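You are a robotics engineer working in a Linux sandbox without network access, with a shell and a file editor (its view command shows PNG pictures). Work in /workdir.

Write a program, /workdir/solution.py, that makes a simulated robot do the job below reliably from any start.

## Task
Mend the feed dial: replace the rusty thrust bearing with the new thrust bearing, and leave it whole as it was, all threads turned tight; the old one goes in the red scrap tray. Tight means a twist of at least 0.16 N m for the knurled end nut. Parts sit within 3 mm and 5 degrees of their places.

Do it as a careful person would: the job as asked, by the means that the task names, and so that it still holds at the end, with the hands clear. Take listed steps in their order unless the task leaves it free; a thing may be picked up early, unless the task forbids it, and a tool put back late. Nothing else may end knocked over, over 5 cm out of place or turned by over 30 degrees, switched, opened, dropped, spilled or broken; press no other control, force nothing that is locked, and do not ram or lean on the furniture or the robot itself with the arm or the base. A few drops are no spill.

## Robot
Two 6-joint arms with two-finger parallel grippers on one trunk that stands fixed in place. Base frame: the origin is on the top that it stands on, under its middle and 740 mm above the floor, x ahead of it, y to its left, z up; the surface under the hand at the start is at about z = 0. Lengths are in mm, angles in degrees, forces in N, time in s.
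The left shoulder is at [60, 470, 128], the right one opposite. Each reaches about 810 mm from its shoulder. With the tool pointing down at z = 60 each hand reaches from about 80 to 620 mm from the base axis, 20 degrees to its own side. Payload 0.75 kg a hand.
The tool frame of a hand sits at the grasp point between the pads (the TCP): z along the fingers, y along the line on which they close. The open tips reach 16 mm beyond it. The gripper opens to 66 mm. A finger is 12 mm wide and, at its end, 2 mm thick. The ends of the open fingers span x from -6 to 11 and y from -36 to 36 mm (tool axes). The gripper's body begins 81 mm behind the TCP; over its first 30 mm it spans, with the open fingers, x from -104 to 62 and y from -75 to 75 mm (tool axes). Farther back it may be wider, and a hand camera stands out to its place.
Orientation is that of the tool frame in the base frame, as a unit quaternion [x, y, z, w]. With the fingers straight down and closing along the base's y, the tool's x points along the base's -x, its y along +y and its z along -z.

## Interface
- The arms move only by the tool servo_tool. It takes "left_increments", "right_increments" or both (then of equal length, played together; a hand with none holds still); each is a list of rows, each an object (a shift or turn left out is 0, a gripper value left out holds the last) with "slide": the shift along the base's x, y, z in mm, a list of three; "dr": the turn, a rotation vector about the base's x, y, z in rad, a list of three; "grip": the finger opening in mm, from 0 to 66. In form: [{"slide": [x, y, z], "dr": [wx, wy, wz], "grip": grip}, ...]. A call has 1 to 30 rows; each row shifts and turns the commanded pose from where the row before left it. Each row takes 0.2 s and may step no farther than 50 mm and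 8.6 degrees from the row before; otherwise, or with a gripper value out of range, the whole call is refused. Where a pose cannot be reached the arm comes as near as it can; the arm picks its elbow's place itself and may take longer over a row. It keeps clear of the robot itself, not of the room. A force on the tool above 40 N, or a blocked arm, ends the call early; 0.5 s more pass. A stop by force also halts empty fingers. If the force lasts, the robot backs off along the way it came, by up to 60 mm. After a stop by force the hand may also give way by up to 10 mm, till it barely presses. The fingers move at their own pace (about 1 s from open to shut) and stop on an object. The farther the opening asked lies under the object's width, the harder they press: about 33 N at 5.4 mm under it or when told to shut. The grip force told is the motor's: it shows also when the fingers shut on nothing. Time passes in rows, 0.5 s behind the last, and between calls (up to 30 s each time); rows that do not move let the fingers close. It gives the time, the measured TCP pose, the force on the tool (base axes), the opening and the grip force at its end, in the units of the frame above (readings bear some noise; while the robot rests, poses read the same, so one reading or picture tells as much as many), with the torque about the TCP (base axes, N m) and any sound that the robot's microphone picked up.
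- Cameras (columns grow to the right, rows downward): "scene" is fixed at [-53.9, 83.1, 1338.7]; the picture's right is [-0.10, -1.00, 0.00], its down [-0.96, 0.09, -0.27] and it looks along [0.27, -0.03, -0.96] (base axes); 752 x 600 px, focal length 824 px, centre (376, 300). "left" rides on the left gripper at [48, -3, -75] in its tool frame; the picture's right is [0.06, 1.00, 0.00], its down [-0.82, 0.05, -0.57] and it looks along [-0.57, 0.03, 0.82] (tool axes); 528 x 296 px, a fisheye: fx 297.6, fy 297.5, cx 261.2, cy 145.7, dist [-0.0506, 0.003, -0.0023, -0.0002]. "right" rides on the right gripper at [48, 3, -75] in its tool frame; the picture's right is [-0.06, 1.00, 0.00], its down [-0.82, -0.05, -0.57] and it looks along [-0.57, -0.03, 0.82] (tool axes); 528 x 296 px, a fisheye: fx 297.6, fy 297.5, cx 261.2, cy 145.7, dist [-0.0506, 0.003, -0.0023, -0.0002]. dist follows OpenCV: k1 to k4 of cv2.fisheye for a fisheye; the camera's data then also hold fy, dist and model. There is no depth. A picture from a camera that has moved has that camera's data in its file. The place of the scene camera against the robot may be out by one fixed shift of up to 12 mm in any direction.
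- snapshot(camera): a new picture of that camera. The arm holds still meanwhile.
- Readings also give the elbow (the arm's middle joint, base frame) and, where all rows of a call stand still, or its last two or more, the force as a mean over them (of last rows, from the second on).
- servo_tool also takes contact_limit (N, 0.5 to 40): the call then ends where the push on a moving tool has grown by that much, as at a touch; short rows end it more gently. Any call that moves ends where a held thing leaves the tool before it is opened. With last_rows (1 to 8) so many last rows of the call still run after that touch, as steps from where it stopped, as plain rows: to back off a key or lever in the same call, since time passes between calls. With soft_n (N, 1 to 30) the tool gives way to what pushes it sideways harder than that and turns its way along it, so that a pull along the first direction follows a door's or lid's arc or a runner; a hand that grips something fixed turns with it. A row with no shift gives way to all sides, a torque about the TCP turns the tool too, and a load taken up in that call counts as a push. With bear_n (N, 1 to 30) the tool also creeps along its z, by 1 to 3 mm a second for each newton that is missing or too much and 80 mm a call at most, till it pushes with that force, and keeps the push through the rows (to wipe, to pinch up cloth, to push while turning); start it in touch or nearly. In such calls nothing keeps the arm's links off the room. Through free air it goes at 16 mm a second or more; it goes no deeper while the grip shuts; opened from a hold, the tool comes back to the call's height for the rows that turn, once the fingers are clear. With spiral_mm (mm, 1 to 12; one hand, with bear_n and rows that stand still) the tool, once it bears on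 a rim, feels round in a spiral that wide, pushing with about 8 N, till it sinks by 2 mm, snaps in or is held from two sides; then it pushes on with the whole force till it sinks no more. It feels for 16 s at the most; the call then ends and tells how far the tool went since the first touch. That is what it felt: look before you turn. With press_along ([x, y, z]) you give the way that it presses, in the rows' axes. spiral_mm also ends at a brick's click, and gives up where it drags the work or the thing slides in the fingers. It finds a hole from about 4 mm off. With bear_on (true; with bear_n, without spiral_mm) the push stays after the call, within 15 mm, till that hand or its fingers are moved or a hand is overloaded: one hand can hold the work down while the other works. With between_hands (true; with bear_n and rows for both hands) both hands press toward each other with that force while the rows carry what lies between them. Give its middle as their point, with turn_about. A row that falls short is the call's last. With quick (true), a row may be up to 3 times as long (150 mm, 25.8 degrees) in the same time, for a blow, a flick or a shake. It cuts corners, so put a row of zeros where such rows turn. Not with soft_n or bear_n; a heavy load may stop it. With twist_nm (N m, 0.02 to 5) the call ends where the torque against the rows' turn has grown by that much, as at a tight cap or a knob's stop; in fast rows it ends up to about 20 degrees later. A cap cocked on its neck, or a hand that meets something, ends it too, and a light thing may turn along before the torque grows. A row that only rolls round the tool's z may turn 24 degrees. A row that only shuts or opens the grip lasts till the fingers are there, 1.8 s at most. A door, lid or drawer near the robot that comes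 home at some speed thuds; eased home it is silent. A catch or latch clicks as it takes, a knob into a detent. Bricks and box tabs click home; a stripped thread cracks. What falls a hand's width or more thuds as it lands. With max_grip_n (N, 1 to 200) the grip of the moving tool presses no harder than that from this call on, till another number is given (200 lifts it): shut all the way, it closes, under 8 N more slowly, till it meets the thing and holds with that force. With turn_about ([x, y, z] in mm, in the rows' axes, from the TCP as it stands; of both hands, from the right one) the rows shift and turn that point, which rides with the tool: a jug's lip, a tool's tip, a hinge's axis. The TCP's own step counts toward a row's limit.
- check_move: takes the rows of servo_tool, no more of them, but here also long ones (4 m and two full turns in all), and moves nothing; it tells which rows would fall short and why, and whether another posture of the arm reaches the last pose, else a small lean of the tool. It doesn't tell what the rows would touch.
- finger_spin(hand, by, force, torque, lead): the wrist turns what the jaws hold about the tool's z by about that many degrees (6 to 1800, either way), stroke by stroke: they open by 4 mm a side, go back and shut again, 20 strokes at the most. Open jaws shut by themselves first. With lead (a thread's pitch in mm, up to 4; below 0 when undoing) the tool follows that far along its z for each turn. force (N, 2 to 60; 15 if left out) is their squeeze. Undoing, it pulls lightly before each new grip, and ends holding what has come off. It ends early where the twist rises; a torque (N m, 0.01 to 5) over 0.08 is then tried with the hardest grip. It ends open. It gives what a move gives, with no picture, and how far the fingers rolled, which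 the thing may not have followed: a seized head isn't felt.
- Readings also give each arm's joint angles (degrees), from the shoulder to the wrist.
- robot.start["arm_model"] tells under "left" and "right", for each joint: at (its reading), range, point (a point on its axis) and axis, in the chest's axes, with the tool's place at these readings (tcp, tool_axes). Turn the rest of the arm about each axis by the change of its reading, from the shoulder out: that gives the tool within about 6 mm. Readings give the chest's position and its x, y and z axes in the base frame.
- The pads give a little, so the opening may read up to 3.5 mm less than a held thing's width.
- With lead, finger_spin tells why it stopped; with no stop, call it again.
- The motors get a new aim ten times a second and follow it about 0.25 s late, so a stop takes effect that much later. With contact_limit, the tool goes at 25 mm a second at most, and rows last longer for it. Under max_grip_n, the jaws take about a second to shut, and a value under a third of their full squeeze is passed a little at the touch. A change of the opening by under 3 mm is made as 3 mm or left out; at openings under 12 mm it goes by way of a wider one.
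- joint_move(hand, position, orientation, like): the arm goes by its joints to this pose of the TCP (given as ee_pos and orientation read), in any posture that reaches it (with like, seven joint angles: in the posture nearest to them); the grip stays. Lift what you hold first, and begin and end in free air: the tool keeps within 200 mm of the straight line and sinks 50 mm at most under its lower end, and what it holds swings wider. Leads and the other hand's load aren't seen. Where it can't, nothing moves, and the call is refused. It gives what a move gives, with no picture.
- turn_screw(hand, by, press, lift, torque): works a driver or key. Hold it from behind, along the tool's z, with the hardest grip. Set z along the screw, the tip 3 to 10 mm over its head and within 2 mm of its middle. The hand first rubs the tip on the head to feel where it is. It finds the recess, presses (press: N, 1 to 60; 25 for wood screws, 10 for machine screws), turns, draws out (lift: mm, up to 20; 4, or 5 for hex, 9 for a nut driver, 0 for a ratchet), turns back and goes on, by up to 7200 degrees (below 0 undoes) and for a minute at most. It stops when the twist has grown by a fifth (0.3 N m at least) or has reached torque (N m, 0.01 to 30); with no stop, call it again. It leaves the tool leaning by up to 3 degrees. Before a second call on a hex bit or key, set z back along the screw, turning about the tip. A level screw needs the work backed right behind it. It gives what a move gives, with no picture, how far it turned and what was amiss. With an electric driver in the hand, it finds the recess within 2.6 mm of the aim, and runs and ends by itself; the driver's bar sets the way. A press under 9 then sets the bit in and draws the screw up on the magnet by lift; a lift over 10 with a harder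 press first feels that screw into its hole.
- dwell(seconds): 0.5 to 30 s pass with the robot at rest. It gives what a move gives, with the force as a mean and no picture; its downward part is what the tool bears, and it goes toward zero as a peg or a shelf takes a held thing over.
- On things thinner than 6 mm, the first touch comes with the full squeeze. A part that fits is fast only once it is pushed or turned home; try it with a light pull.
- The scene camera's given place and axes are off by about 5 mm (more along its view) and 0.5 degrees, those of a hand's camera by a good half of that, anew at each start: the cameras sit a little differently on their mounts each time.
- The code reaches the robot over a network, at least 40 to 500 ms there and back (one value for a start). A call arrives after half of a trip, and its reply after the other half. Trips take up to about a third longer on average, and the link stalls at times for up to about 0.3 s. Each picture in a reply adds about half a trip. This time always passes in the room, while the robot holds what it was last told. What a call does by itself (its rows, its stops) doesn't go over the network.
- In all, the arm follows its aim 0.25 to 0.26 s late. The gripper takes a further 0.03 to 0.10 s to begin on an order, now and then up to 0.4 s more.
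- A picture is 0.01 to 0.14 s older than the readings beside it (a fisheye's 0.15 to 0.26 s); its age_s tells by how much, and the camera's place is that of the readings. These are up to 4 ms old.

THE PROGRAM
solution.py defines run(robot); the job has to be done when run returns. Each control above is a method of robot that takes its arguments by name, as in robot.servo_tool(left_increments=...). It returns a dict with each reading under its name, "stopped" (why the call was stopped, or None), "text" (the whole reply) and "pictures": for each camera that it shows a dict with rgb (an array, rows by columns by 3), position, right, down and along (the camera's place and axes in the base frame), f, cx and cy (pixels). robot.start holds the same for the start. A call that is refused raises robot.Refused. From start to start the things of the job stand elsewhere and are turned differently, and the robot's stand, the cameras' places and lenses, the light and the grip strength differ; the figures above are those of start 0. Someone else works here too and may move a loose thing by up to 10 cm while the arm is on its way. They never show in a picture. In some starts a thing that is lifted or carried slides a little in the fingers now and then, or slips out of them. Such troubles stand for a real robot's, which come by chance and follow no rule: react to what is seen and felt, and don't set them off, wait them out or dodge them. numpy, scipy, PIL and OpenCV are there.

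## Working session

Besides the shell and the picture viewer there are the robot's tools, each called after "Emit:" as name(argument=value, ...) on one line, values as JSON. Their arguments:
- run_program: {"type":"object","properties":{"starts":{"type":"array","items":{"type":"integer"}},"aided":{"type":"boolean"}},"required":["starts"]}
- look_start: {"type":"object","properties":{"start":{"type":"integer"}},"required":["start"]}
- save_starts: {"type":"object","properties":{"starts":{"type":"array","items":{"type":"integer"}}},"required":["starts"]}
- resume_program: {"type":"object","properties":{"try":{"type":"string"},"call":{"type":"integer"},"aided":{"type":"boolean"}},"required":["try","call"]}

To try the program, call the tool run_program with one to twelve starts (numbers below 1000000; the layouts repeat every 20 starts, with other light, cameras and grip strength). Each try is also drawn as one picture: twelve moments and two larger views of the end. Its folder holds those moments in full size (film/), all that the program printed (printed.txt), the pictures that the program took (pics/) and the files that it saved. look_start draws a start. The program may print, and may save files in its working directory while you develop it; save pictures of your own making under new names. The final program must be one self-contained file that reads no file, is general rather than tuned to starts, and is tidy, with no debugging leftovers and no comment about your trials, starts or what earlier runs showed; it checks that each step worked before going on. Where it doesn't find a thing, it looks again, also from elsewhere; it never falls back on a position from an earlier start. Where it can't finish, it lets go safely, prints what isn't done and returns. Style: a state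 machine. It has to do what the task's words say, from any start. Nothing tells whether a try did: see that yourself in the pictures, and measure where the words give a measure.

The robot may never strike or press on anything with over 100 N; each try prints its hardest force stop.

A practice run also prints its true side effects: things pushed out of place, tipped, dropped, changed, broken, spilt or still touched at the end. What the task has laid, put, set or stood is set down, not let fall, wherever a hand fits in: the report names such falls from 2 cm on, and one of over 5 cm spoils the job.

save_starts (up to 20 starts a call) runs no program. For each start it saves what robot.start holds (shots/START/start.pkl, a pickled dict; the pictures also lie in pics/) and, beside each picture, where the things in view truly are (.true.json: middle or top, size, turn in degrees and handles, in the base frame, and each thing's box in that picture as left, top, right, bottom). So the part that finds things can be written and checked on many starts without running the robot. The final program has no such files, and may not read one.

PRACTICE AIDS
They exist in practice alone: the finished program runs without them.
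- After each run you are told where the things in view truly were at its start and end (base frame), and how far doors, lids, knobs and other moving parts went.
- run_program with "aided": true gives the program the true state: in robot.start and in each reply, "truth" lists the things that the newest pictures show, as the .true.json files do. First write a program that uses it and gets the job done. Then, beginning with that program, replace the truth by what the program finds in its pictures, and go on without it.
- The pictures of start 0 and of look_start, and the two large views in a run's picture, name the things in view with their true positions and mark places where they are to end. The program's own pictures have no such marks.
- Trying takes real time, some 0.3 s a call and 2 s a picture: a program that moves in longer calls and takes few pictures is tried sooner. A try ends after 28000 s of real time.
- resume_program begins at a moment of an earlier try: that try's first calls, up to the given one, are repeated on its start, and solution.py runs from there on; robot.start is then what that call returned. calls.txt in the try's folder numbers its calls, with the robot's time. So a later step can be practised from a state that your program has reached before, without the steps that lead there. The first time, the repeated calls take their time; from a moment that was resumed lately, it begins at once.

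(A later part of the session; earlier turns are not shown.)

```bash
cd /workdir && ls && wc -l src/* && cat dev/stub.sh && cat src/00_head.py src/10_math.py src/20_picture.py src/30_shapes.py src/40_parts.py
```

```text
dev
pics
runs
shots
solution.py
src
start0
   15 src/00_head.py
   82 src/10_math.py
  287 src/20_picture.py
   70 src/30_shapes.py
   64 src/40_parts.py
   88 src/50_chain.py
   67 src/55_belief.py
  267 src/60_arm.py
   75 src/70_table.py
  234 src/75_bench.py
  416 src/80_job.py
 1665 total
#!/bin/bash
# stub.sh [RUN CALL]
cat > /workdir/solution.py <<E
import sys; sys.path.insert(0,'/workdir/dev')
import harness
def run(robot):
    harness.go(robot${1:+,'$1',$2}${3:+,$3})
E
"""Replaces the thrust bearing of the feed dial.

The dial is taken apart from the top (nut, crank, lock ring, drum, bearing), the rusty
bearing goes into the scrap tray, and the stack is built up again on the new one. The
hands' true poses come from fitting known shapes to the pictures of their cameras.
"""
from collections import Counter, namedtuple
from enum import Enum, auto
from itertools import islice

import cv2
import numpy as np
from numpy.linalg import norm
from scipy.spatial.transform import Rotation

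# ---------------------------------------------------------------------------
# Frames (4 x 4 matrices, mm)
# ---------------------------------------------------------------------------
EY, EZ = np.eye(3)[1:]


def frame(place=(0, 0, 0), axes=None):
    pose = np.eye(4)
    pose[:3, 3] = place
    if axes is not None:
        pose[:3, :3] = axes
    return pose


def rotation(vector):
    return cv2.Rodrigues(np.asarray(vector, float))[0]


def turn_of(axes):
    """The rotation vector of a rotation matrix."""
    return Rotation.from_matrix(axes[:3, :3]).as_rotvec()


def upright(place, yaw=0.0):
    return frame(place, rotation(EZ * np.radians(yaw)))


def inverse(pose):
    return frame(-pose[:3, :3].T @ pose[:3, 3], pose[:3, :3].T)


def carry(pose, points):
    return np.asarray(points, float) @ pose[:3, :3].T + pose[:3, 3]


def nudged(pose, twist):
    """The pose shifted, and turned about its own origin, in the outer frame's axes."""
    return frame(pose[:3, 3] + twist[:3], rotation(twist[3:]) @ pose[:3, :3])


def shifted(pose, shift):
    return frame(pose[:3, 3] + shift, pose[:3, :3])


def gap(goal, pose):
    """The twist that nudges pose onto goal."""
    return np.r_[goal[:3, 3] - pose[:3, 3], turn_of(goal[:3, :3] @ pose[:3, :3].T)]


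def yaw_of(pose):
    return np.degrees(np.arctan2(pose[1, 0], pose[0, 0]))


def lean_of(pose):
    return np.degrees(np.arccos(min(1.0, abs(pose[2, 2]))))


def wrap(angle, period=360.0):
    return (angle + period / 2) % period - period / 2


def unit(vectors):
    return vectors / np.maximum(norm(vectors, axis=-1, keepdims=True), 1e-9)


def circle(count):
    angles = np.linspace(0, 2 * np.pi, count, endpoint=False)
    return np.c_[np.cos(angles), np.sin(angles), 0 * angles]


def spread(shifts, turns):
    """Covariance of a twist from deviations in mm and degrees, one for all axes or one each."""
    return np.diag(np.r_[np.ones(3) * shifts, np.ones(3) * np.radians(turns)] ** 2)


def lever(arm):
    """Maps a twist about one point to the same motion about the point `arm` away."""
    matrix = np.eye(6)
    matrix[:3, 3:] = np.cross(np.eye(3), arm).T
    return matrix


# ---------------------------------------------------------------------------
# Pictures, and fitting the outline of a known shape to their edges
# ---------------------------------------------------------------------------
class Picture:
    """One camera picture. `pose` is the best knowledge of where the camera was."""

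    def __init__(self, data):
        self.rgb = data["rgb"].astype(np.float32)
        self.size = np.array(self.rgb.shape[1::-1])
        self.focal = np.array([data["f"], data.get("fy", data["f"])])
        self.centre = np.array([data["cx"], data["cy"]])
        self.dist = data["dist"] if data.get("model") == "fisheye" else None
        axes = np.array([data["right"], data["down"], data["along"]]).T
        self.told = frame(data["position"], Rotation.from_matrix(axes).as_matrix())
        self.pose = self.told
        self.side = self.slopes = None
        self.hidden = np.zeros(self.rgb.shape[:2], np.uint8)
        self.smooth = cv2.GaussianBlur(self.rgb, (0, 0), 0.7)

    def _bend(self, angle):
        return angle * np.polyval([*self.dist[::-1], 1], angle ** 2)

    def lens(self, points):
        """Pixels of points given in the camera's frame."""
        side, depth = points[..., :2], points[..., 2:]
        if self.dist is None:
            return self.centre + self.focal * side / np.maximum(depth, 1.0)
        angle = np.arctan2(norm(side, axis=-1, keepdims=True), depth)
        return self.centre + self.focal * unit(side) * self._bend(np.minimum(angle, 1.45))

    def project(self, points):
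        return self.lens(carry(inverse(self.pose), points))

    def rays(self, pixels):
        """Directions of pixels in the base frame."""
        side = (np.asarray(pixels, float) - self.centre) / self.focal
        bent = norm(side, axis=-1, keepdims=True)
        angle = np.arctan(bent) if self.dist is None else bent
        for _ in range(0 if self.dist is None else 8):
            angle = angle + bent - self._bend(angle)
        rays = np.concatenate([unit(side) * np.sin(angle), np.cos(angle)], -1)
        return rays @ self.pose[:3, :3].T

    def on_level(self, pixels, height):
        rays, eye = self.rays(pixels), self.pose[:3, 3]
        return eye + rays * (height - eye[2]) / np.minimum(rays[..., 2:], -1e-3)

    def shows(self, pixels, margin=2):
        inside = np.all((pixels >= margin) & (pixels <= self.size - 1 - margin), axis=-1)
        cells = np.clip(np.rint(pixels), 0, self.size - 1).astype(int)
        return inside & (self.hidden[cells[..., 1], cells[..., 0]] == 0)

    def sample(self, pixels, image=None):
        image = self.smooth if image is None else image
        flat = np.asarray(pixels, np.float32).reshape(-1, 2)
        count = len(flat)
        grid = np.resize(flat, (count // 1024 + 1, 1024, 2))
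        values = cv2.remap(image, grid, None, cv2.INTER_LINEAR, borderMode=cv2.BORDER_REPLICATE)
        return values.reshape(-1, *image.shape[2:])[:count].reshape(pixels.shape[:-1] + image.shape[2:])

    def hide(self, corners):
        """Blank out a convex body, with a small margin."""
        points = np.linspace(*np.broadcast_arrays(corners[:, None], corners[None]), 6)
        hull = cv2.convexHull(np.rint(self.project(points.reshape(-1, 3))).astype(np.int32))
        cv2.fillConvexPoly(self.hidden, hull, 1)
        cv2.polylines(self.hidden, [hull], True, 1, 4)

    def top_view(self, places, height):
        """The picture as it lies on a level plane, and where it shows that plane."""
        pixels = self.project(np.dstack([places, np.full(places.shape[:2], height)]))
        return self.sample(pixels), self.shows(pixels)


def grain(image, shown, blur):
    """Direction of the edges as a doubled angle, of length near 1 on clear ones."""
    along_u = cv2.Sobel(image, cv2.CV_32F, 1, 0, scale=1 / 8)
    along_v = cv2.Sobel(image, cv2.CV_32F, 0, 1, scale=1 / 8)
    uu, vv, uv = ((a * b).sum(2) for a, b in ((along_u, along_u), (along_v, along_v), (along_u, along_v)))
    field = np.dstack([uu - vv, 2 * uv]) / (uu + vv + 30.0)[..., None]
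    return cv2.GaussianBlur(field * shown[..., None], (0, 0), blur)


def doubled(normals):
    return np.c_[normals[:, 0] ** 2 - normals[:, 1] ** 2, 2 * normals[:, 0] * normals[:, 1]]


class Shape:
    """Edges and solids of a rigid thing in its own frame.

    rings (x, y, z, radius) are level circles; walls (x, y, radius, foot, top) are
    upright cylinders that show an outline; lines (from, to, facing) are straight
    edges, seen only from the side they face, or from all sides if that is zero;
    solids (x, y, radius, foot, top) are cylinders that hide what lies behind them.
    """

    def __init__(self, rings=(), walls=(), lines=(), solids=()):
        self.rings, self.walls, self.lines, self.solids = map(list, (rings, walls, lines, solids))

    def __add__(self, other):
        return Shape(self.rings + other.rings, self.walls + other.walls,
                     self.lines + other.lines, self.solids + other.solids)

    def at(self, pose):
        """The same shape, carried to an upright pose."""
        def moved(cylinders):
            return [(*carry(pose, (x, y, 0))[:2], radius, foot + pose[2, 3], top + pose[2, 3])
                    for x, y, radius, foot, top in cylinders]
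        return Shape([(*carry(pose, ring[:3]), ring[3]) for ring in self.rings], moved(self.walls),
                     [(*carry(pose, line[:2]), pose[:3, :3] @ line[2]) for line in self.lines],
                     moved(self.solids))

    def edges(self, eye, pitch):
        """Points along all edges as seen from eye, with their directions."""
        points, tangents = [np.zeros((0, 3))], [np.zeros((0, 3))]
        lines = [(start, end) for start, end, facing in self.lines if np.dot(eye - start, facing) >= 0]
        for x, y, z, radius in self.rings:
            outward = circle(max(12, int(2 * np.pi * radius / pitch)))
            points.append((x, y, z) + radius * outward)
            tangents.append(np.cross(EZ, outward))
        for x, y, radius, foot, top in self.walls:
            distance = np.hypot(eye[0] - x, eye[1] - y)
            for side in (-1, 1) if distance > 1.15 * radius else ():
                angle = np.arctan2(eye[1] - y, eye[0] - x) + side * np.arccos(radius / distance)
                rim = (x + radius * np.cos(angle), y + radius * np.sin(angle))
                lines.append(((*rim, foot), (*rim, top)))
        for start, end in np.reshape(lines, (-1, 2, 3)):
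            count = max(2, int(norm(end - start) / pitch))
            points.append(start + np.outer((np.arange(count) + 0.5) / count, end - start))
            tangents.append(np.tile(unit(end - start), (count, 1)))
        return np.vstack(points), np.vstack(tangents)

    @property
    def extent(self):
        return norm(self.edges(EZ * 1e4, 10)[0][:, :2], axis=1).max()

    def hides(self, points, eye, margin=-0.3):
        hidden = np.zeros(len(points), bool)
        ray = eye - points
        rise = np.where(abs(ray[:, 2]) < 1e-6, 1e-6, ray[:, 2])
        for x, y, radius, foot, top in self.solids:
            ends = (np.array([[foot - margin], [top + margin]]) - points[:, 2]) / rise
            first, last = np.maximum(ends.min(0), 0), np.minimum(ends.max(0), 1)
            offset = points[:, :2] - (x, y)
            nearest = -(offset * ray[:, :2]).sum(1) / np.maximum((ray[:, :2] ** 2).sum(1), 1e-9)
            passing = offset + np.clip(nearest, first, last)[:, None] * ray[:, :2]
            hidden |= (first < last) & (norm(passing, axis=1) < radius + margin)
        return hidden


def outline(picture, shape, pose, screens=(), step=2.5):
    """The visible edge points of a shape: in its frame, as pixels, and their normals."""
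    eye = carry(inverse(pose), picture.pose[:3, 3])
    points, tangents = shape.edges(eye, step * max(norm(eye) - 40, 80) / picture.focal[0])
    seen = ~shape.hides(points, eye)
    for screen, screen_pose in screens:
        into = inverse(screen_pose)
        seen &= ~screen.hides(carry(into @ pose, points), carry(into, picture.pose[:3, 3]), 1.0)
    pixels = picture.project(carry(pose, points))
    along = unit(picture.project(carry(pose, points + 0.1 * tangents)) - pixels)
    seen &= picture.shows(pixels)
    return points[seen], pixels[seen], (along[:, ::-1] * (1, -1))[seen]


def nearest_edges(picture, pixels, normals, reach):
    """For each pixel, the offset of the best edge along its normal, and its contrast."""
    steps = np.arange(-reach - 1.0, reach + 1.01, 0.5)
    across = pixels[:, None] + steps[:, None] * normals[:, None]
    along = (normals[:, ::-1] * (1, -1))[:, None]
    profile = sum(picture.sample(across + k * along) for k in (-1, 0, 1)) / 3
    slope = norm(profile[:, 2:] - profile[:, :-2], axis=2)
    before, here, after = slope[:, :-2], slope[:, 1:-1], slope[:, 2:]
    merit = np.sqrt(here) * np.exp(-0.5 * (steps[2:-2] / (0.75 * reach)) ** 2)
    merit *= (here >= before) & (here > after)
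    rows, best = np.arange(len(pixels)), merit.argmax(1)
    before, here, after = before[rows, best], here[rows, best], after[rows, best]
    fraction = 0.5 * (before - after) / np.minimum(before - 2 * here + after, -1e-6)
    return steps[2:-2][best] + 0.5 * np.clip(fraction, -1, 1), here * (merit[rows, best] > 0)


Fit = namedtuple("Fit", "pose information share count")


def fit_shape(picture, shape, guess, doubt, screens=(), reaches=(5, 3.5, 2.5, 1.5, 1.5), start=None):
    """Move a shape from a guess of covariance `doubt` onto the picture's edges."""
    pose = guess if start is None else start
    prior = np.linalg.inv(doubt)
    probes = np.diag([0.01] * 3 + [1e-4] * 3)
    for reach in reaches:
        points, pixels, normals = outline(picture, shape, pose, screens)
        if len(points) < 8:
            return Fit(guess, np.zeros((6, 6)), 0.0, 0)
        offsets, contrast = nearest_edges(picture, pixels, normals, reach)
        targets = pixels + offsets[:, None] * normals
        trust = contrast ** 2 / (contrast ** 2 + 25.0) * (contrast > 2.5)
        slopes = np.stack([((picture.project(carry(nudged(pose, probe), points)) - pixels)
                            * normals).sum(1) / probe.sum() for probe in probes], 1)
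        for scale in (0.6 * reach, 0.4 * reach, 0.3 * reach):
            misses = ((targets - picture.project(carry(pose, points))) * normals).sum(1)
            weights = trust / (1 + (misses / scale) ** 2) ** 2 / max(scale, 1.0) ** 2
            information = slopes.T @ (weights[:, None] * slopes)
            pull = slopes.T @ (weights * misses) + prior @ gap(guess, pose)
            pose = nudged(pose, np.linalg.solve(information + prior, pull))
    return Fit(pose, information, float(np.mean(trust * (abs(misses) < 0.9))), len(points))


def match_map(field, pixels, normals, shifts):
    """How well an outline agrees with the picture's grain under each of some shifts."""
    cells = np.rint(pixels + shifts[:, None]).astype(int)
    inside = np.all((cells >= 0) & (cells < field.shape[1::-1]), axis=2)
    cells[~inside] = 0
    return ((field[cells[..., 1], cells[..., 0]] * doubled(normals)).sum(2) * inside).mean(1)


def square_grid(half, step):
    ticks = np.arange(-(half // step), half // step + 1) * step
    return np.stack(np.meshgrid(ticks, ticks), -1)


def best_apart(scores, places, count, apart):
    """Indices of the highest scores whose places lie at least `apart` from each other."""
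    scores, chosen = np.array(scores, float), []
    while len(chosen) < count and np.isfinite(scores).any():
        chosen.append(int(scores.argmax()))
        scores[norm(places - places[chosen[-1]], axis=1) < apart] = -np.inf
    return chosen


def seek_shape(picture, shape, guess, doubt, screens=(), tries=4):
    """Like fit_shape, but first looks for the outline all over the range of the doubt."""
    points, pixels, normals = outline(picture, shape, guess, screens)
    if len(points) < 8:
        return Fit(guess, np.zeros((6, 6)), 0.0, 0)
    middle, eye = carry(guess, points.mean(0)), picture.pose[:3, 3]
    arm = lever(middle - guess[:3, 3])[:3]
    sway = np.sqrt(np.linalg.eigvalsh(arm @ doubt @ arm.T)[-1]) * picture.focal[0] / norm(middle - eye)
    shifts = square_grid(np.clip(2.5 * sway, 4, 60), 2).reshape(-1, 2)
    scores = match_map(grain(picture.smooth, picture.hidden == 0, 2), pixels, normals, shifts)
    fits = []
    for index in best_apart(scores, shifts, tries, 4):
        here, there = picture.rays(picture.project(middle) + np.outer((0, 1), shifts[index]))
        pull = doubt @ arm.T
        gain = pull @ np.linalg.inv(arm @ pull + 1e4 * np.outer(here, here) + 1e-3 * np.eye(3))
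        start = nudged(guess, gain @ ((there - here) * norm(middle - eye)))
        fits.append(fit_shape(picture, shape, guess, doubt, screens, (4, 3, 2, 1.5, 1.5), start))
        if sway > 8:
            fits.append(fit_shape(picture, shape, guess, doubt, screens, (8, 6, 4, 3, 2, 1.5, 1.5), start))
    return max(fits, key=lambda fit: fit.share)


def likely_poses(picture, shape, middle, half, yaws, count=5):
    """Poses on a square of the table at which a shape's level edges agree best with the picture."""
    cell = 1.5
    places = middle[:2] + square_grid(half, cell)
    points, tangents = shape.edges(EZ * 1e4, cell)
    level = (abs(tangents[:, 2]) < 0.1) & ~shape.hides(points, EZ * 1e4)
    points, normals = points[level], np.cross(tangents[level], EZ)
    span = int(norm(points[:, :2], axis=1).max() / cell) + 1
    scores = np.zeros((len(yaws), *places.shape[:2]), np.float32)
    heights = np.rint(points[:, 2] / 2) * 2
    for height in np.unique(heights):
        field = cv2.split(grain(*picture.top_view(places, height), 0.8))
        for score, yaw in zip(scores, yaws):
            turn = upright((0, 0, 0), yaw)
            cells = np.rint(carry(turn, points[heights == height]) / cell).astype(int) + span
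            for layer, weights in zip(field, doubled(carry(turn, normals[heights == height])).T):
                kernel = np.zeros((2 * span + 1, 2 * span + 1), np.float32)
                np.add.at(kernel, (cells[:, 1], cells[:, 0]), weights)
                score += cv2.filter2D(layer, -1, kernel, borderType=cv2.BORDER_CONSTANT)
    places, best_yaws = places.reshape(-1, 2), scores.argmax(0).ravel()
    return [upright((*places[index], 0), yaws[best_yaws[index]])
            for index in best_apart(scores.max(0).ravel(), places, count, 12)]


def tint(colours):
    """Red and blue against green, whatever the brightness."""
    logs = np.log(colours + 12)
    return logs[..., ::2] - logs[..., 1:2]


def is_red(colours):
    return (tint(colours)[..., 0] > 0.35) & (tint(colours)[..., 1] > -0.22)


def colours_round(picture, pose, radius, height=0.0):
    """The colours that a picture shows on a circle about a pose."""
    pixels = picture.project(carry(pose, radius * circle(32) + height * EZ))
    return picture.sample(pixels)[picture.shows(pixels)]


# ---------------------------------------------------------------------------
# Shapes: the gripper's fingers, the dial and its parts
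# ---------------------------------------------------------------------------
CORNERS = np.array([(1, 1), (1, -1), (-1, -1), (-1, 1)])
HEXAGON = circle(6)[:, :2]


def finger_edges(width):
    """The three straight edges that each finger shows its camera, in the tool frame."""
    edges = np.array([[(6.8, 0.0, 15.9), (-0.8, 0.0, 15.9)],
                      [(-2.4, 0.15, 14.1), (-13.2, 3.1, -16.4)],
                      [(8.45, 3.25, 13.8), (11.9, 10.05, -2.9)]]) + (0, width / 2, 0)
    return Shape(lines=[(*edge, np.zeros(3)) for edge in (*edges, *(edges * (1, -1, 1)))])


def finger_hulls(width):
    hull = np.array([(8, 0, 16), (-1.8, 0, 16), (8, 2.4, 16), (-14.5, 3.4, -20), (12.4, 11, -5),
                     (-25.5, 5, -55), (17.5, 25, -30), (20.5, 70, -50), (-25.5, 70, -62)]) + (0, width / 2, 0)
    return hull, hull * (1, -1, 1)


def hand_underside(width):
    """Points all over the side of the hand that faces the work, in the tool frame."""
    body = square_grid(104, 8).reshape(-1, 2)
    body = body[(body[:, 0] <= 64) & (abs(body[:, 1]) <= 76)]
    camera = (48, 0, -58) + np.vstack([20 * circle(12), 10 * circle(6)])
    finger = np.vstack([np.linspace((x, width / 2 + 2, 16), (3 * x, width / 4 + 58, -55), 12) for x in (-7, 0, 8)])
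    return np.vstack([np.c_[body, np.full(len(body), -81)], camera, finger, finger * (1, -1, 1)])


def polygon(corners, height, facing=0):
    """A level, convex outline; its sides show from without (1), within (-1) or anywhere (0)."""
    corners = np.c_[corners, np.full(len(corners), height)]
    lines = []
    for start, end in zip(corners, np.roll(corners, 1, axis=0)):
        outward = np.cross(end - start, EZ)
        lines.append((start, end, facing * outward * np.sign(outward @ (start - corners.mean(0)))))
    return lines


def disc(radius, height, bevel=0.0):
    return Shape(rings=[(0, 0, 0, radius), (0, 0, height, radius - bevel), (0, 0, height, 6.25)],
                 walls=[(0, 0, radius, 1, height - 1)], solids=[(0, 0, radius - 0.4, 0, height - 0.3)])


def bolt(place):
    return polygon(place + 7.5 * HEXAGON, 18.2, -1) + polygon(place + 6.7 * HEXAGON, 12, 1)


BASE = Shape(
    lines=(polygon(CORNERS * (44.2, 60), 12.3, -1) + polygon(CORNERS * (43.9, 58.3), 10.8, 1)
           + polygon(CORNERS * (44.6, 58.9), 0, 1) + [line for at in CORNERS * (32, 47) for line in bolt(at)]),
    walls=[(0, 0, 22.6, 22, 54), (0, 0, 29.7, 63, 69), (0, 0, 5.5, 72, 131), (0, 0, 3.8, 136, 146)],
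    rings=[(0, 0, 70, 29.8), (0, 0, 148, 3.1)],
    solids=[(0, 0, 21.5, 12, 62), (0, 0, 29.3, 62, 70), (0, 0, 5.2, 70, 133), (0, 0, 3.4, 133, 147.7)])
BEARING = disc(17.0, 12, 0.3)
DRUM = disc(27.85, 22)
RING = disc(18.6, 12)
CRANK = Shape(
    rings=[(0, 0, 18.9, 14.5), (0, 0, 18.9, 6.25), (0, 0, 0, 14.9), (0, 35, 18.4, 8), (0, -50, 54, 4)],
    walls=[(0, 0, 14.8, 1, 18), (0, 35, 11.9, 7, 14), (0, -50, 7.1, 38, 48), (0, -50, 9, 5, 12)],
    solids=[(0, 0, 14.3, 0, 18.6), (0, 35, 11.7, 4, 15), (0, 35, 8.5, 15, 18.2), (0, -50, 8.7, 3, 15),
            (0, -50, 5.5, 15, 32), (0, -50, 6.8, 32, 52)] + [(0, y, 5.5, 4, 15) for y in range(-42, 25, 6)])
NUT = Shape(rings=[(0, 0, 18, 13.4), (0, 0, 18, 4.45), (0, 0, 5, 13.6)], walls=[(0, 0, 13.7, 6, 17)],
            solids=[(0, 0, 9, 0, 5), (0, 0, 13.2, 5, 17.7)])
TRAY_SIDES = np.array([130.0, 100.0])
TRAY_FLOOR, TRAY_RIM = 4.0, 25.0
TRAY = Shape(lines=polygon(CORNERS * (TRAY_SIDES / 2 - 0.5), TRAY_RIM - 0.5))
FLANGE, SHOULDER, SPINDLE_TOP = 70.0, 133.0, 148.0
PITCH = 1.25
THREAD_LENGTH = 7.5


class Where(Enum):
    SPINDLE = auto()
    HAND = auto()
    TABLE = auto()
    TRAY = auto()
    LOST = auto()


class Finish(Enum):
    """Tint of a surface, and half the logarithm of its brightness against the table's."""
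    STEEL = (0.0, 0.02, 0.08)
    BLACK = (0.0, 0.05, -0.33)
    RUST = (0.52, -0.3, -0.15)
    BRASS = (0.12, -0.7, 0.08)


class Part:
    """A part of the dial, and what is known of its whereabouts."""

    def __init__(self, name, shape, finish, level, pad, keeps_yaw=False):
        self.name, self.shape, self.finish, self.keeps_yaw = name, shape, finish, keeps_yaw
        self.pad = np.array(pad)
        self.radius, self.height = shape.walls[0][2], shape.rings[0][2] or shape.rings[1][2]
        self.span = max(np.hypot(x, y) + radius for x, y, radius, _, _ in shape.solids)
        self.round = self.span < self.radius + 1
        self.opening = min(66.0, 2 * self.radius + 16)
        self.seat = frame(level * EZ)
        self.where = Where.SPINDLE
        self.on_dial = self.seat
        self.on_table = frame()
        self.in_hand = self.gripped = None

    @property
    def seated(self):
        miss = gap(self.on_dial, self.seat)
        return abs(miss[2]) < 2.5 and (self.round or abs(np.degrees(miss[5])) < 3.5)

    def fills(self, width):
        return abs(width + 0.7 - 2 * self.radius) < 3.5

    def grasp(self, yaw, tilt=0.0):
        """The hand's pose in the part's frame, with the pads across its middle."""
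        along, height = self.pad
        return hand_pose(height * EZ, yaw) @ frame(axes=rotation(EY * np.radians(tilt))) @ frame((-along, 0, -10))

    def grasps(self, tilts=(0,)):
        yaws = range(0, 360, 15) if self.round else (90, 270)
        return [self.grasp(yaw, tilt) for tilt in tilts for yaw in yaws]

    def has_its_finish(self, picture, pose):
        face = colours_round(picture, pose, self.radius / 2 + 3, self.height)
        ground = colours_round(picture, pose, self.radius + 14)
        if min(len(face), len(ground)) < 6:
            return False
        face, ground = np.median(face, axis=0), np.median(ground, axis=0)
        seen = np.r_[tint(face), 0.5 * np.log((face.sum() + 1) / (ground.sum() + 1))]
        return min(Finish, key=lambda finish: norm(seen - finish.value)) is self.finish
```

```bash
cd /workdir && cat src/50_chain.py src/55_belief.py src/60_arm.py
```

```text
# ---------------------------------------------------------------------------
# The arms: kinematics, and where a hand truly is
# ---------------------------------------------------------------------------
DOWN = np.diag([-1.0, 1.0, -1.0])
JOINTS = [0, 1, 3, 4, 5, 6]


def hand_pose(place, yaw, lean=(0, 0, 0)):
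    """Fingers down, the camera looking toward `yaw`, then leant by a rotation vector."""
    return frame(place, rotation(lean) @ rotation(EZ * np.radians(yaw)) @ DOWN)


def yaw_and_lean(pose):
    axis = np.cross(-EZ, pose[:3, 2])
    lean = unit(axis) * np.arctan2(norm(axis), -pose[2, 2])
    return yaw_of(rotation(-lean) @ pose[:3, :3] @ DOWN), lean


class Chain:
    """The six joints of one arm."""

    def __init__(self, model, chest):
        self.rest = np.radians(model["at"])[JOINTS]
        self.limits = np.radians(model["range"])[JOINTS]
        self.points = carry(chest, model["point"])[JOINTS]
        self.axes = unit(np.array(model["axis"])[JOINTS] @ chest[:3, :3].T)
        self.tool = chest @ frame(model["tcp"], Rotation.from_matrix(np.transpose(model["tool_axes"])).as_matrix())
        self.shoulder = self.points[1]
        self.length = norm(self.points[2] - self.points[1]) + norm(self.points[4] - self.points[2])
        self.hand_length = norm(self.tool[:3, 3] - self.points[4])

    def forward(self, angles):
        """The tool's pose, and each joint's point and axis."""
        link, points, axes = np.eye(4), [], []
        for point, axis, turn in zip(self.points, self.axes, angles - self.rest):
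            points.append(carry(link, point))
            axes.append(link[:3, :3] @ axis)
            link = link @ frame(point, rotation(axis * turn)) @ frame(-point)
        return link @ self.tool, np.array(points), np.array(axes)

    def jacobian(self, angles):
        tool, points, axes = self.forward(angles)
        return np.vstack([np.cross(axes, tool[:3, 3] - points).T, axes.T])

    def weight_torques(self, angles):
        """The torque (N m) that the arm's own weight puts on each joint, roughly."""
        tool, points, axes = self.forward(angles)
        masses = [(1, (points[1] + points[2]) / 2), (2, (points[2] + points[4]) / 2),
                  (5, points[4] + 60 * tool[:3, 2] - 15 * tool[:3, 0])]
        return 0.01 * sum((np.cross(axes, place - points) @ -EZ) * (np.arange(6) <= last) for last, place in masses)

    def heading(self, place):
        return np.degrees(np.arctan2(place[1] - self.shoulder[1], place[0] - self.shoulder[0]))

    def unwound(self, yaw, place):
        """The same yaw as the wrist meets it, within half a turn of the arm's heading."""
        return self.heading(place) + wrap(yaw - self.heading(place))

    def slack(self, pose):
        """How many mm the arm is short of being stretched."""
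        return self.length - norm(pose[:3, 3] - self.hand_length * pose[:3, 2] - self.shoulder)

    def solve(self, pose, angles=None):
        """Joint angles for a pose, elbow up; as near as possible where it is out of reach."""
        if angles is None:
            heading = np.radians(self.heading(pose[:3, 3]))
            roll = np.radians(wrap(yaw_and_lean(pose)[0] - np.degrees(heading)))
            sense = np.sign(self.axes[0, 2])
            angles = np.array([sense * heading, 0.4, 1.2, 0.0, 1.6, -sense * roll])
        scale = np.array([1, 1, 1, 300, 300, 300])
        for _ in range(25):
            miss = scale * gap(pose, self.forward(angles)[0])
            if norm(miss) < 0.01:
                break
            slopes = scale[:, None] * self.jacobian(angles)
            step = np.linalg.solve(slopes.T @ slopes + 30 * np.eye(6), slopes.T @ miss)
            angles = angles + step / max(1.0, 2.5 * abs(step).max())
            angles[2] = max(angles[2], 0.03)
        return angles

    def reaches(self, pose, spare=8.0):
        if self.slack(pose) < spare:
            return False
        angles = self.solve(pose)
        margins = np.minimum(angles - self.limits[:, 0], self.limits[:, 1] - angles)
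        return bool(np.all(margins > np.radians([5, 0.25 * spare, 0, 5, 0.25 * spare, 8])))




Sight = namedtuple("Sight", "pose share count picture slopes doubt weight information")


class Belief:
    """One Kalman filter for where the hands, the scene camera and the dial truly are.

    An arm's state: six joint offsets, the give of each joint under weight, a shift of
    its foot, and a small twist of the fingers against the wrist.
    """

    SPANS = {"left": slice(0, 21), "right": slice(21, 42), "scene": slice(42, 48), "dial": slice(48, 51)}

    def __init__(self):
        arm = np.r_[np.radians([1, 1.2, 1.5, 3, 3, 3, 0, 0.15, 0.2, 0.5, 0.5, 0]), 5, 5, 4,
                    0.5, 0.4, 0.5, np.radians([0.25, 0.25, 0.25])]
        drift = np.r_[np.radians([0.02, 0.02, 0.02, 0.05, 0.05, 0.05]), np.zeros(6), 0.2, 0.2, 0.2, np.zeros(6)]
        self.state = np.zeros(51)
        self.doubt = np.diag(np.r_[arm, arm, 8, 8, 10, np.radians([0.5, 0.5, 0.5]), 20, 20, np.radians(10)] ** 2)
        self.first_doubt = self.doubt.copy()
        self.drift = np.diag(np.r_[drift, drift, np.zeros(9)] ** 2)

    def __getitem__(self, name):
        return self.state[self.SPANS[name]]

    def placed(self, name, slopes):
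        """Slopes against one span of the state, as slopes against all of it."""
        full = np.zeros((6, len(self.state)))
        full[:, self.SPANS[name]] = slopes
        return full

    @property
    def dial(self):
        x, y, yaw = self["dial"]
        return upright((x, y, 0), np.degrees(yaw))

    def sight(self, picture, shape, guess, own, screens=(), on_dial=False):
        """Fit a shape near a guess; `own` is the doubt of the thing's pose itself."""
        carried = lever(guess[:3, 3] - picture.pose[:3, 3])
        slopes = -carried @ picture.slopes + on_dial * self.placed("dial", np.eye(6)[:, [0, 1, 5]])
        depth = np.r_[guess[:3, 3] - picture.pose[:3, 3], 0, 0, 0] * 0.3 / shape.extent  # from blurred edges
        noise = carried @ spread(0.3, 0.12) @ carried.T + np.outer(depth, depth)
        doubt = slopes @ self.doubt @ slopes.T + own + noise
        fit = seek_shape(picture, shape, guess, doubt, screens)
        weight = np.linalg.solve(doubt, gap(fit.pose, guess))
        return Sight(nudged(guess, own @ weight), fit.share, fit.count, picture, slopes, doubt, weight, fit.information)

    def learn(self, sight):
        """Take in what a sight tells, and correct its picture's pose."""
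        cross = self.doubt @ sight.slopes.T
        change = cross @ sight.weight
        noise = np.linalg.inv(0.5 * sight.information + 1e-6 * np.eye(6))
        self.state = self.state + change
        self.doubt = self.doubt - cross @ np.linalg.solve(sight.doubt + noise, cross.T) + self.drift
        sight.picture.pose = nudged(sight.picture.pose, sight.picture.slopes @ change)

    def loosen(self, side):
        """Be less sure of an arm."""
        span = self.SPANS[side]
        self.doubt = self.doubt.copy()
        self.doubt[span, span] += 0.08 * self.first_doubt[span, span]

    def scene_picture(self, data):
        picture = Picture(data)
        picture.pose, picture.slopes = nudged(picture.told, self["scene"]), self.placed("scene", np.eye(6))
        return picture


class Setback(Exception):
    """A step has not worked; the job goes on from what is known of the parts."""


class Arm:
    """One arm with its hand and camera. All poses given to it and by it are true poses."""

    CRUISE = 205.0
    PRELOAD = 8.0  # about the strain that bearing down leaves
    FRICTION = np.radians([0.06, 0.65, 0.25, 0.1, 0.15, 0.08])

    def __init__(self, robot, side, belief):
        self.robot, self.side, self.belief = robot, side, belief
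        start = robot.start
        chest = frame(start["chest position"], Rotation.from_matrix(np.transpose(start["chest axes"])).as_matrix())
        self.chain = Chain(start["arm_model"][side], chest)
        self.sense = np.zeros(6)  # which way each joint has last turned
        self.strain = np.zeros(3)  # how far the command has gone beyond a hand that is held back
        self.aim = None  # the z axis of the commanded pose, while it is known
        self.load = None
        self.calibrated = False
        self.outward = np.sign(self.chain.shoulder[1])
        self.take(start)
        picture = Picture(start["pictures"][side])
        self.told_mount = self.mount = inverse(self.read) @ picture.told
        self.find_mount(picture)

    # -- where the hand is --------------------------------------------------
    def take(self, reply):
        side = self.side
        self.read = frame(reply[f"{side}_ee_pos"], Rotation.from_quat(reply[f"{side}_orientation"]).as_matrix())
        self.angles = self.chain.solve(self.read, np.radians(reply[f"{side}_joint angles"])[JOINTS])
        self.width = reply[f"{side}_width"]
        self.push = reply[f"{side}_force"][2]
        self.stop = reply.get("stopped") or ""

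    def bend(self, angles):
        errors = self.belief[self.side]
        return errors[:6] + errors[6:12] * self.chain.weight_torques(angles)

    @property
    def pose(self):
        errors = self.belief[self.side]
        wrist = self.chain.forward(self.angles + self.bend(self.angles))[0]
        return shifted(wrist, errors[12:15]) @ nudged(np.eye(4), errors[15:])

    @property
    def yaw(self):
        return yaw_and_lean(self.pose)[0]

    def winding(self, pose):
        """How far the wrist is rolled from its middle at a pose, anticlockwise from above."""
        return wrap(yaw_and_lean(pose)[0] - self.chain.heading(pose[:3, 3]))

    def wrist_for(self, pose):
        errors = self.belief[self.side]
        return shifted(pose @ inverse(nudged(np.eye(4), errors[15:])), -errors[12:15])

    def reaches(self, pose, spare=6.0):
        return self.chain.reaches(self.wrist_for(pose), spare)

    def underside(self, pose, width):
        """Points under the hand and the forearm at a pose."""
        joints = self.chain.forward(self.chain.solve(self.wrist_for(pose)))[1]
        return np.vstack([carry(pose, hand_underside(width)), np.linspace(joints[2], joints[4], 40) - 40 * EZ])

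    def drawn_in(self, pose, spare=18):
        """The pose, drawn toward the shoulder as far as it takes to reach it."""
        inward = unit((self.chain.shoulder - pose[:3, 3]) * (1, 1, 0))
        for _ in range(200):
            if self.chain.slack(self.wrist_for(pose)) >= spare:
                break
            pose = shifted(pose, 2 * inward)
        return pose

    # -- the camera ---------------------------------------------------------
    def find_mount(self, picture):
        """Find how the camera sits on the hand from where it sees the open fingers."""
        picture.pose = self.told_mount
        fit = seek_shape(picture, finger_edges(self.width), frame((1.5, 0, 0)), spread(2.2, 0.25))
        self.mount = inverse(fit.pose) @ self.told_mount

    def look(self):
        """A picture with the fingers and their load blanked out; the load is measured first."""
        picture = Picture(self.robot.snapshot(camera=self.side)["pictures"][self.side])
        self.angles = self.chain.solve(picture.told @ inverse(self.told_mount), self.angles)
        tool, jacobian = self.pose, self.chain.jacobian(self.angles + self.bend(self.angles))
        picture.side, picture.pose, picture.slopes = self.side, tool @ self.mount, self.belief.placed(self.side, 0)
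        for hull in finger_hulls(self.width):
            picture.hide(carry(tool, hull))
        if self.load:
            self.measure_load(picture)
        slopes = np.hstack([jacobian, jacobian * self.chain.weight_torques(self.angles),
                            np.eye(6)[:, :3], np.kron(np.eye(2), tool[:3, :3])])
        picture.slopes = self.belief.placed(self.side, lever(picture.pose[:3, 3] - tool[:3, 3]) @ slopes)
        return picture

    def measure_load(self, picture):
        """The load is taken to sit much as it was gripped, unless it has clearly slid."""
        part, tool = self.load, self.pose
        axes = np.kron(np.eye(2), tool[:3, :3])
        firm, slid = (self.belief.sight(picture, part.shape, tool @ part.gripped, axes @ doubt @ axes.T)
                      for doubt in (spread((1.2, 0.7, 0.6), (0.2, 0.25, 2)), spread((4, 0.7, 4), (1, 7, 3))))
        if slid.share > max(firm.share + 0.14, 0.4):
            part.in_hand = part.gripped = inverse(tool) @ slid.pose
        elif firm.share > 0.4:
            part.in_hand = inverse(tool) @ firm.pose
        for x, y, radius, foot, top in part.shape.solids:
            rim = (x, y, 0) + (radius + 1) * circle(10)
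            picture.hide(carry(tool @ part.in_hand, np.vstack([rim + foot * EZ, rim + top * EZ])))

    # -- moving -------------------------------------------------------------
    def play(self, rows, **settings):
        """Run rows; False if the robot ended them early."""
        self.strain = np.zeros(3)
        for first in range(0, len(rows), 30):
            batch = rows[first:first + 30]
            reply = self.robot.servo_tool(**{f"{self.side}_increments": batch}, **settings)
            self.take(reply)
            if self.stop:
                self.sense, self.aim = np.zeros(6), self.read[:3, 2]
            elif "out of reach" in reply["text"]:
                self.aim = None
            elif self.aim is not None:
                for row in batch:
                    self.aim = rotation(row.get("dr", np.zeros(3))) @ self.aim
            if self.load and not self.load.fills(self.width):
                part, self.load = self.load, None
                part.where, part.on_table = Where.LOST, self.pose @ part.in_hand
                raise Setback(f"the {part.name} has slipped out of the fingers")
            if self.stop:
                return False
        return True

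    def path(self, goals, step):
        """Joint readings along straight lines through the goals."""
        path, pose = [self.angles], self.pose
        for goal in goals:
            ends = []
            for end in (pose, goal):
                yaw, lean = yaw_and_lean(end)
                ends.append(np.r_[end[:3, 3], self.chain.unwound(yaw, end[:3, 3]), lean])
            way = ends[1] - ends[0]
            count = int(np.ceil(max(1, norm(way[:3]) / step, (abs(way[3]) + np.degrees(norm(way[4:]))) / 7.5)))
            for at in np.linspace(*ends, count + 1)[1:]:
                angles = self.chain.solve(self.wrist_for(hand_pose(at[:3], at[3], at[4:])), path[-1])
                path.append(angles - self.bend(angles - self.bend(angles)))
            pose = goal

    def rows(self, path):
        """Rows along a path; where a joint turns back, they first take up its friction."""
        rows, lead, pose = [], np.zeros(6), self.chain.forward(path[0])[0]
        for before, after in zip(path, path[1:]):
            sense = np.where(abs(after - before) > np.radians(0.06), np.sign(after - before), self.sense)
            lead, self.sense = lead + (sense - self.sense) * self.FRICTION, sense
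            twist = gap(self.chain.forward(after + lead)[0], pose)
            count = int(np.ceil(max(1, norm(twist[:3]) / 48, np.degrees(norm(twist[3:])) / 8.4)))
            rows += [{"slide": (twist[:3] / count).tolist(), "dr": (twist[3:] / count).tolist()}] * count
            pose = nudged(pose, twist)
        return rows

    def move(self, *goals, step=30, **settings):
        return self.play(self.rows(self.path(goals, step)), **settings)

    def over(self, pose, height=CRUISE):
        return self.drawn_in(shifted(pose, EZ * max(0, height - pose[2, 3])))

    def travel(self, goal):
        """Go to a pose by way of a height that clears the dial."""
        if not (self.move(self.over(self.pose), self.over(goal)) and self.move(self.drawn_in(goal, 8), step=20)):
            raise Setback(f"the {self.side} arm was stopped on its way")

    def rest(self):
        place = np.array([230, 430 * self.outward, 320])
        if norm(self.pose[:3, 3] - place) > 50:
            self.travel(hand_pose(place, -40 * self.outward))

    def settle(self, goal, within=0.6, tries=6):
        """Correct what the soft joints fall short by."""
        for _ in range(tries):
            miss = gap(goal, self.pose)
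            if max(norm(miss[:2]), abs(miss[2]) / 2, 0.7 * np.degrees(norm(miss[3:]))) < within:
                return True
            if not self.move(nudged(self.pose, 0.4 * miss), nudged(self.pose, 0.8 * miss)) or abs(self.push) > 20:
                break
        return False

    def creep(self, goal, stride, play=0.0):
        """Go straight up or down in short calls; False where something bars the way.

        Sideways errors are left alone within `play` and while the hand stalls, so as not to fight a guide.
        """
        way, strain, stalled = np.sign(goal[2, 3] - self.pose[2, 3]), np.zeros(3), False
        for _ in range(40):
            before, step = self.pose, gap(goal, self.pose)
            if way * step[2] < 1.0:
                return True
            step[:2] *= max(0.0, 1 - play / max(norm(step[:2]), 1e-6))
            step[2] = np.clip(step[2], -stride, stride)
            step[3:] *= 0.5
            if stalled:
                step = np.r_[3 * way * EZ, 0, 0, 0]
            if not self.move(nudged(before, step), step=4):
                break
            short = gap(nudged(before, step), self.pose)[:3]
            stalled = short[2] / step[2] > 0.75
            self.strain = strain = (strain + short) * (short[2] / step[2] > 0.25)
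            if way * strain[2] > (12 if way < 0 else 20) or not -19 < self.push < 13:
                break
        return False

    def rise(self, height, stride=20):
        """Go straight up to a height; False where the hand is held back."""
        way = height - self.pose[2, 3]
        return way < 0 or self.creep(self.drawn_in(shifted(self.pose, way * EZ), 8), stride, play=0.5)

    def feel_for_hole(self):
        """Circle on a rim till the load drops over it; False if it does not."""
        height = self.pose[2, 3]
        self.play([{"slide": (-self.strain).tolist()}])
        self.play([{}] * 3, bear_n=5, spiral_mm=3)
        self.sense, self.strain = np.zeros(6), -self.PRELOAD * EZ
        return self.pose[2, 3] < height - 1.5

    def grip(self, width):
        """Set the fingers, with the strain taken back first so that the hand stays where it is."""
        ease = [{"slide": (-self.strain).tolist()}] * bool(norm(self.strain) > 1)
        self.play(ease + [{"grip": float(np.clip(width, 0, 66))}])

    def seize(self, part, pose):
        """Shut the fingers on a part that stands at a pose."""
        self.grip(0)
        if not part.fills(self.width):
            self.grip(part.opening)
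            raise Setback(f"the fingers did not close on the {part.name}")
        part.in_hand = part.gripped = inverse(self.pose) @ pose
        part.in_hand[1, 3] = 0
        self.load, part.where = part, Where.HAND

    @property
    def foot(self):
        """The height of the load's underside."""
        return (self.pose @ self.load.in_hand)[2, 3]

    def release(self, where):
        """Let the load go where it stands, and tell its pose."""
        part, self.load = self.load, None
        pose, part.where = self.pose @ part.in_hand, where
        self.grip(min(part.opening, self.width + 11))
        return upright(pose[:3, 3], yaw_of(pose))

    def fix_aim(self):
        """Set the command to the reading, so that its z axis is known. The hand sags by it."""
        if self.aim is None:
            self.take(self.robot.joint_move(hand=self.side, position=self.read[:3, 3].tolist(),
                                            orientation=Rotation.from_matrix(self.read[:3, :3]).as_quat().tolist()))
            self.sense, self.aim = np.zeros(6), self.read[:3, 2]

    def roll(self, degrees, step, **settings):
        """Turn the last joint alone, clockwise as seen from above."""
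        axis = self.read[:3, 2] if self.aim is None else self.aim
        count = max(1, int(np.ceil(abs(degrees) / step)))
        self.sense = np.zeros(6)
        return self.play([{"dr": (axis * np.radians(degrees / count)).tolist()}] * count, **settings)
```

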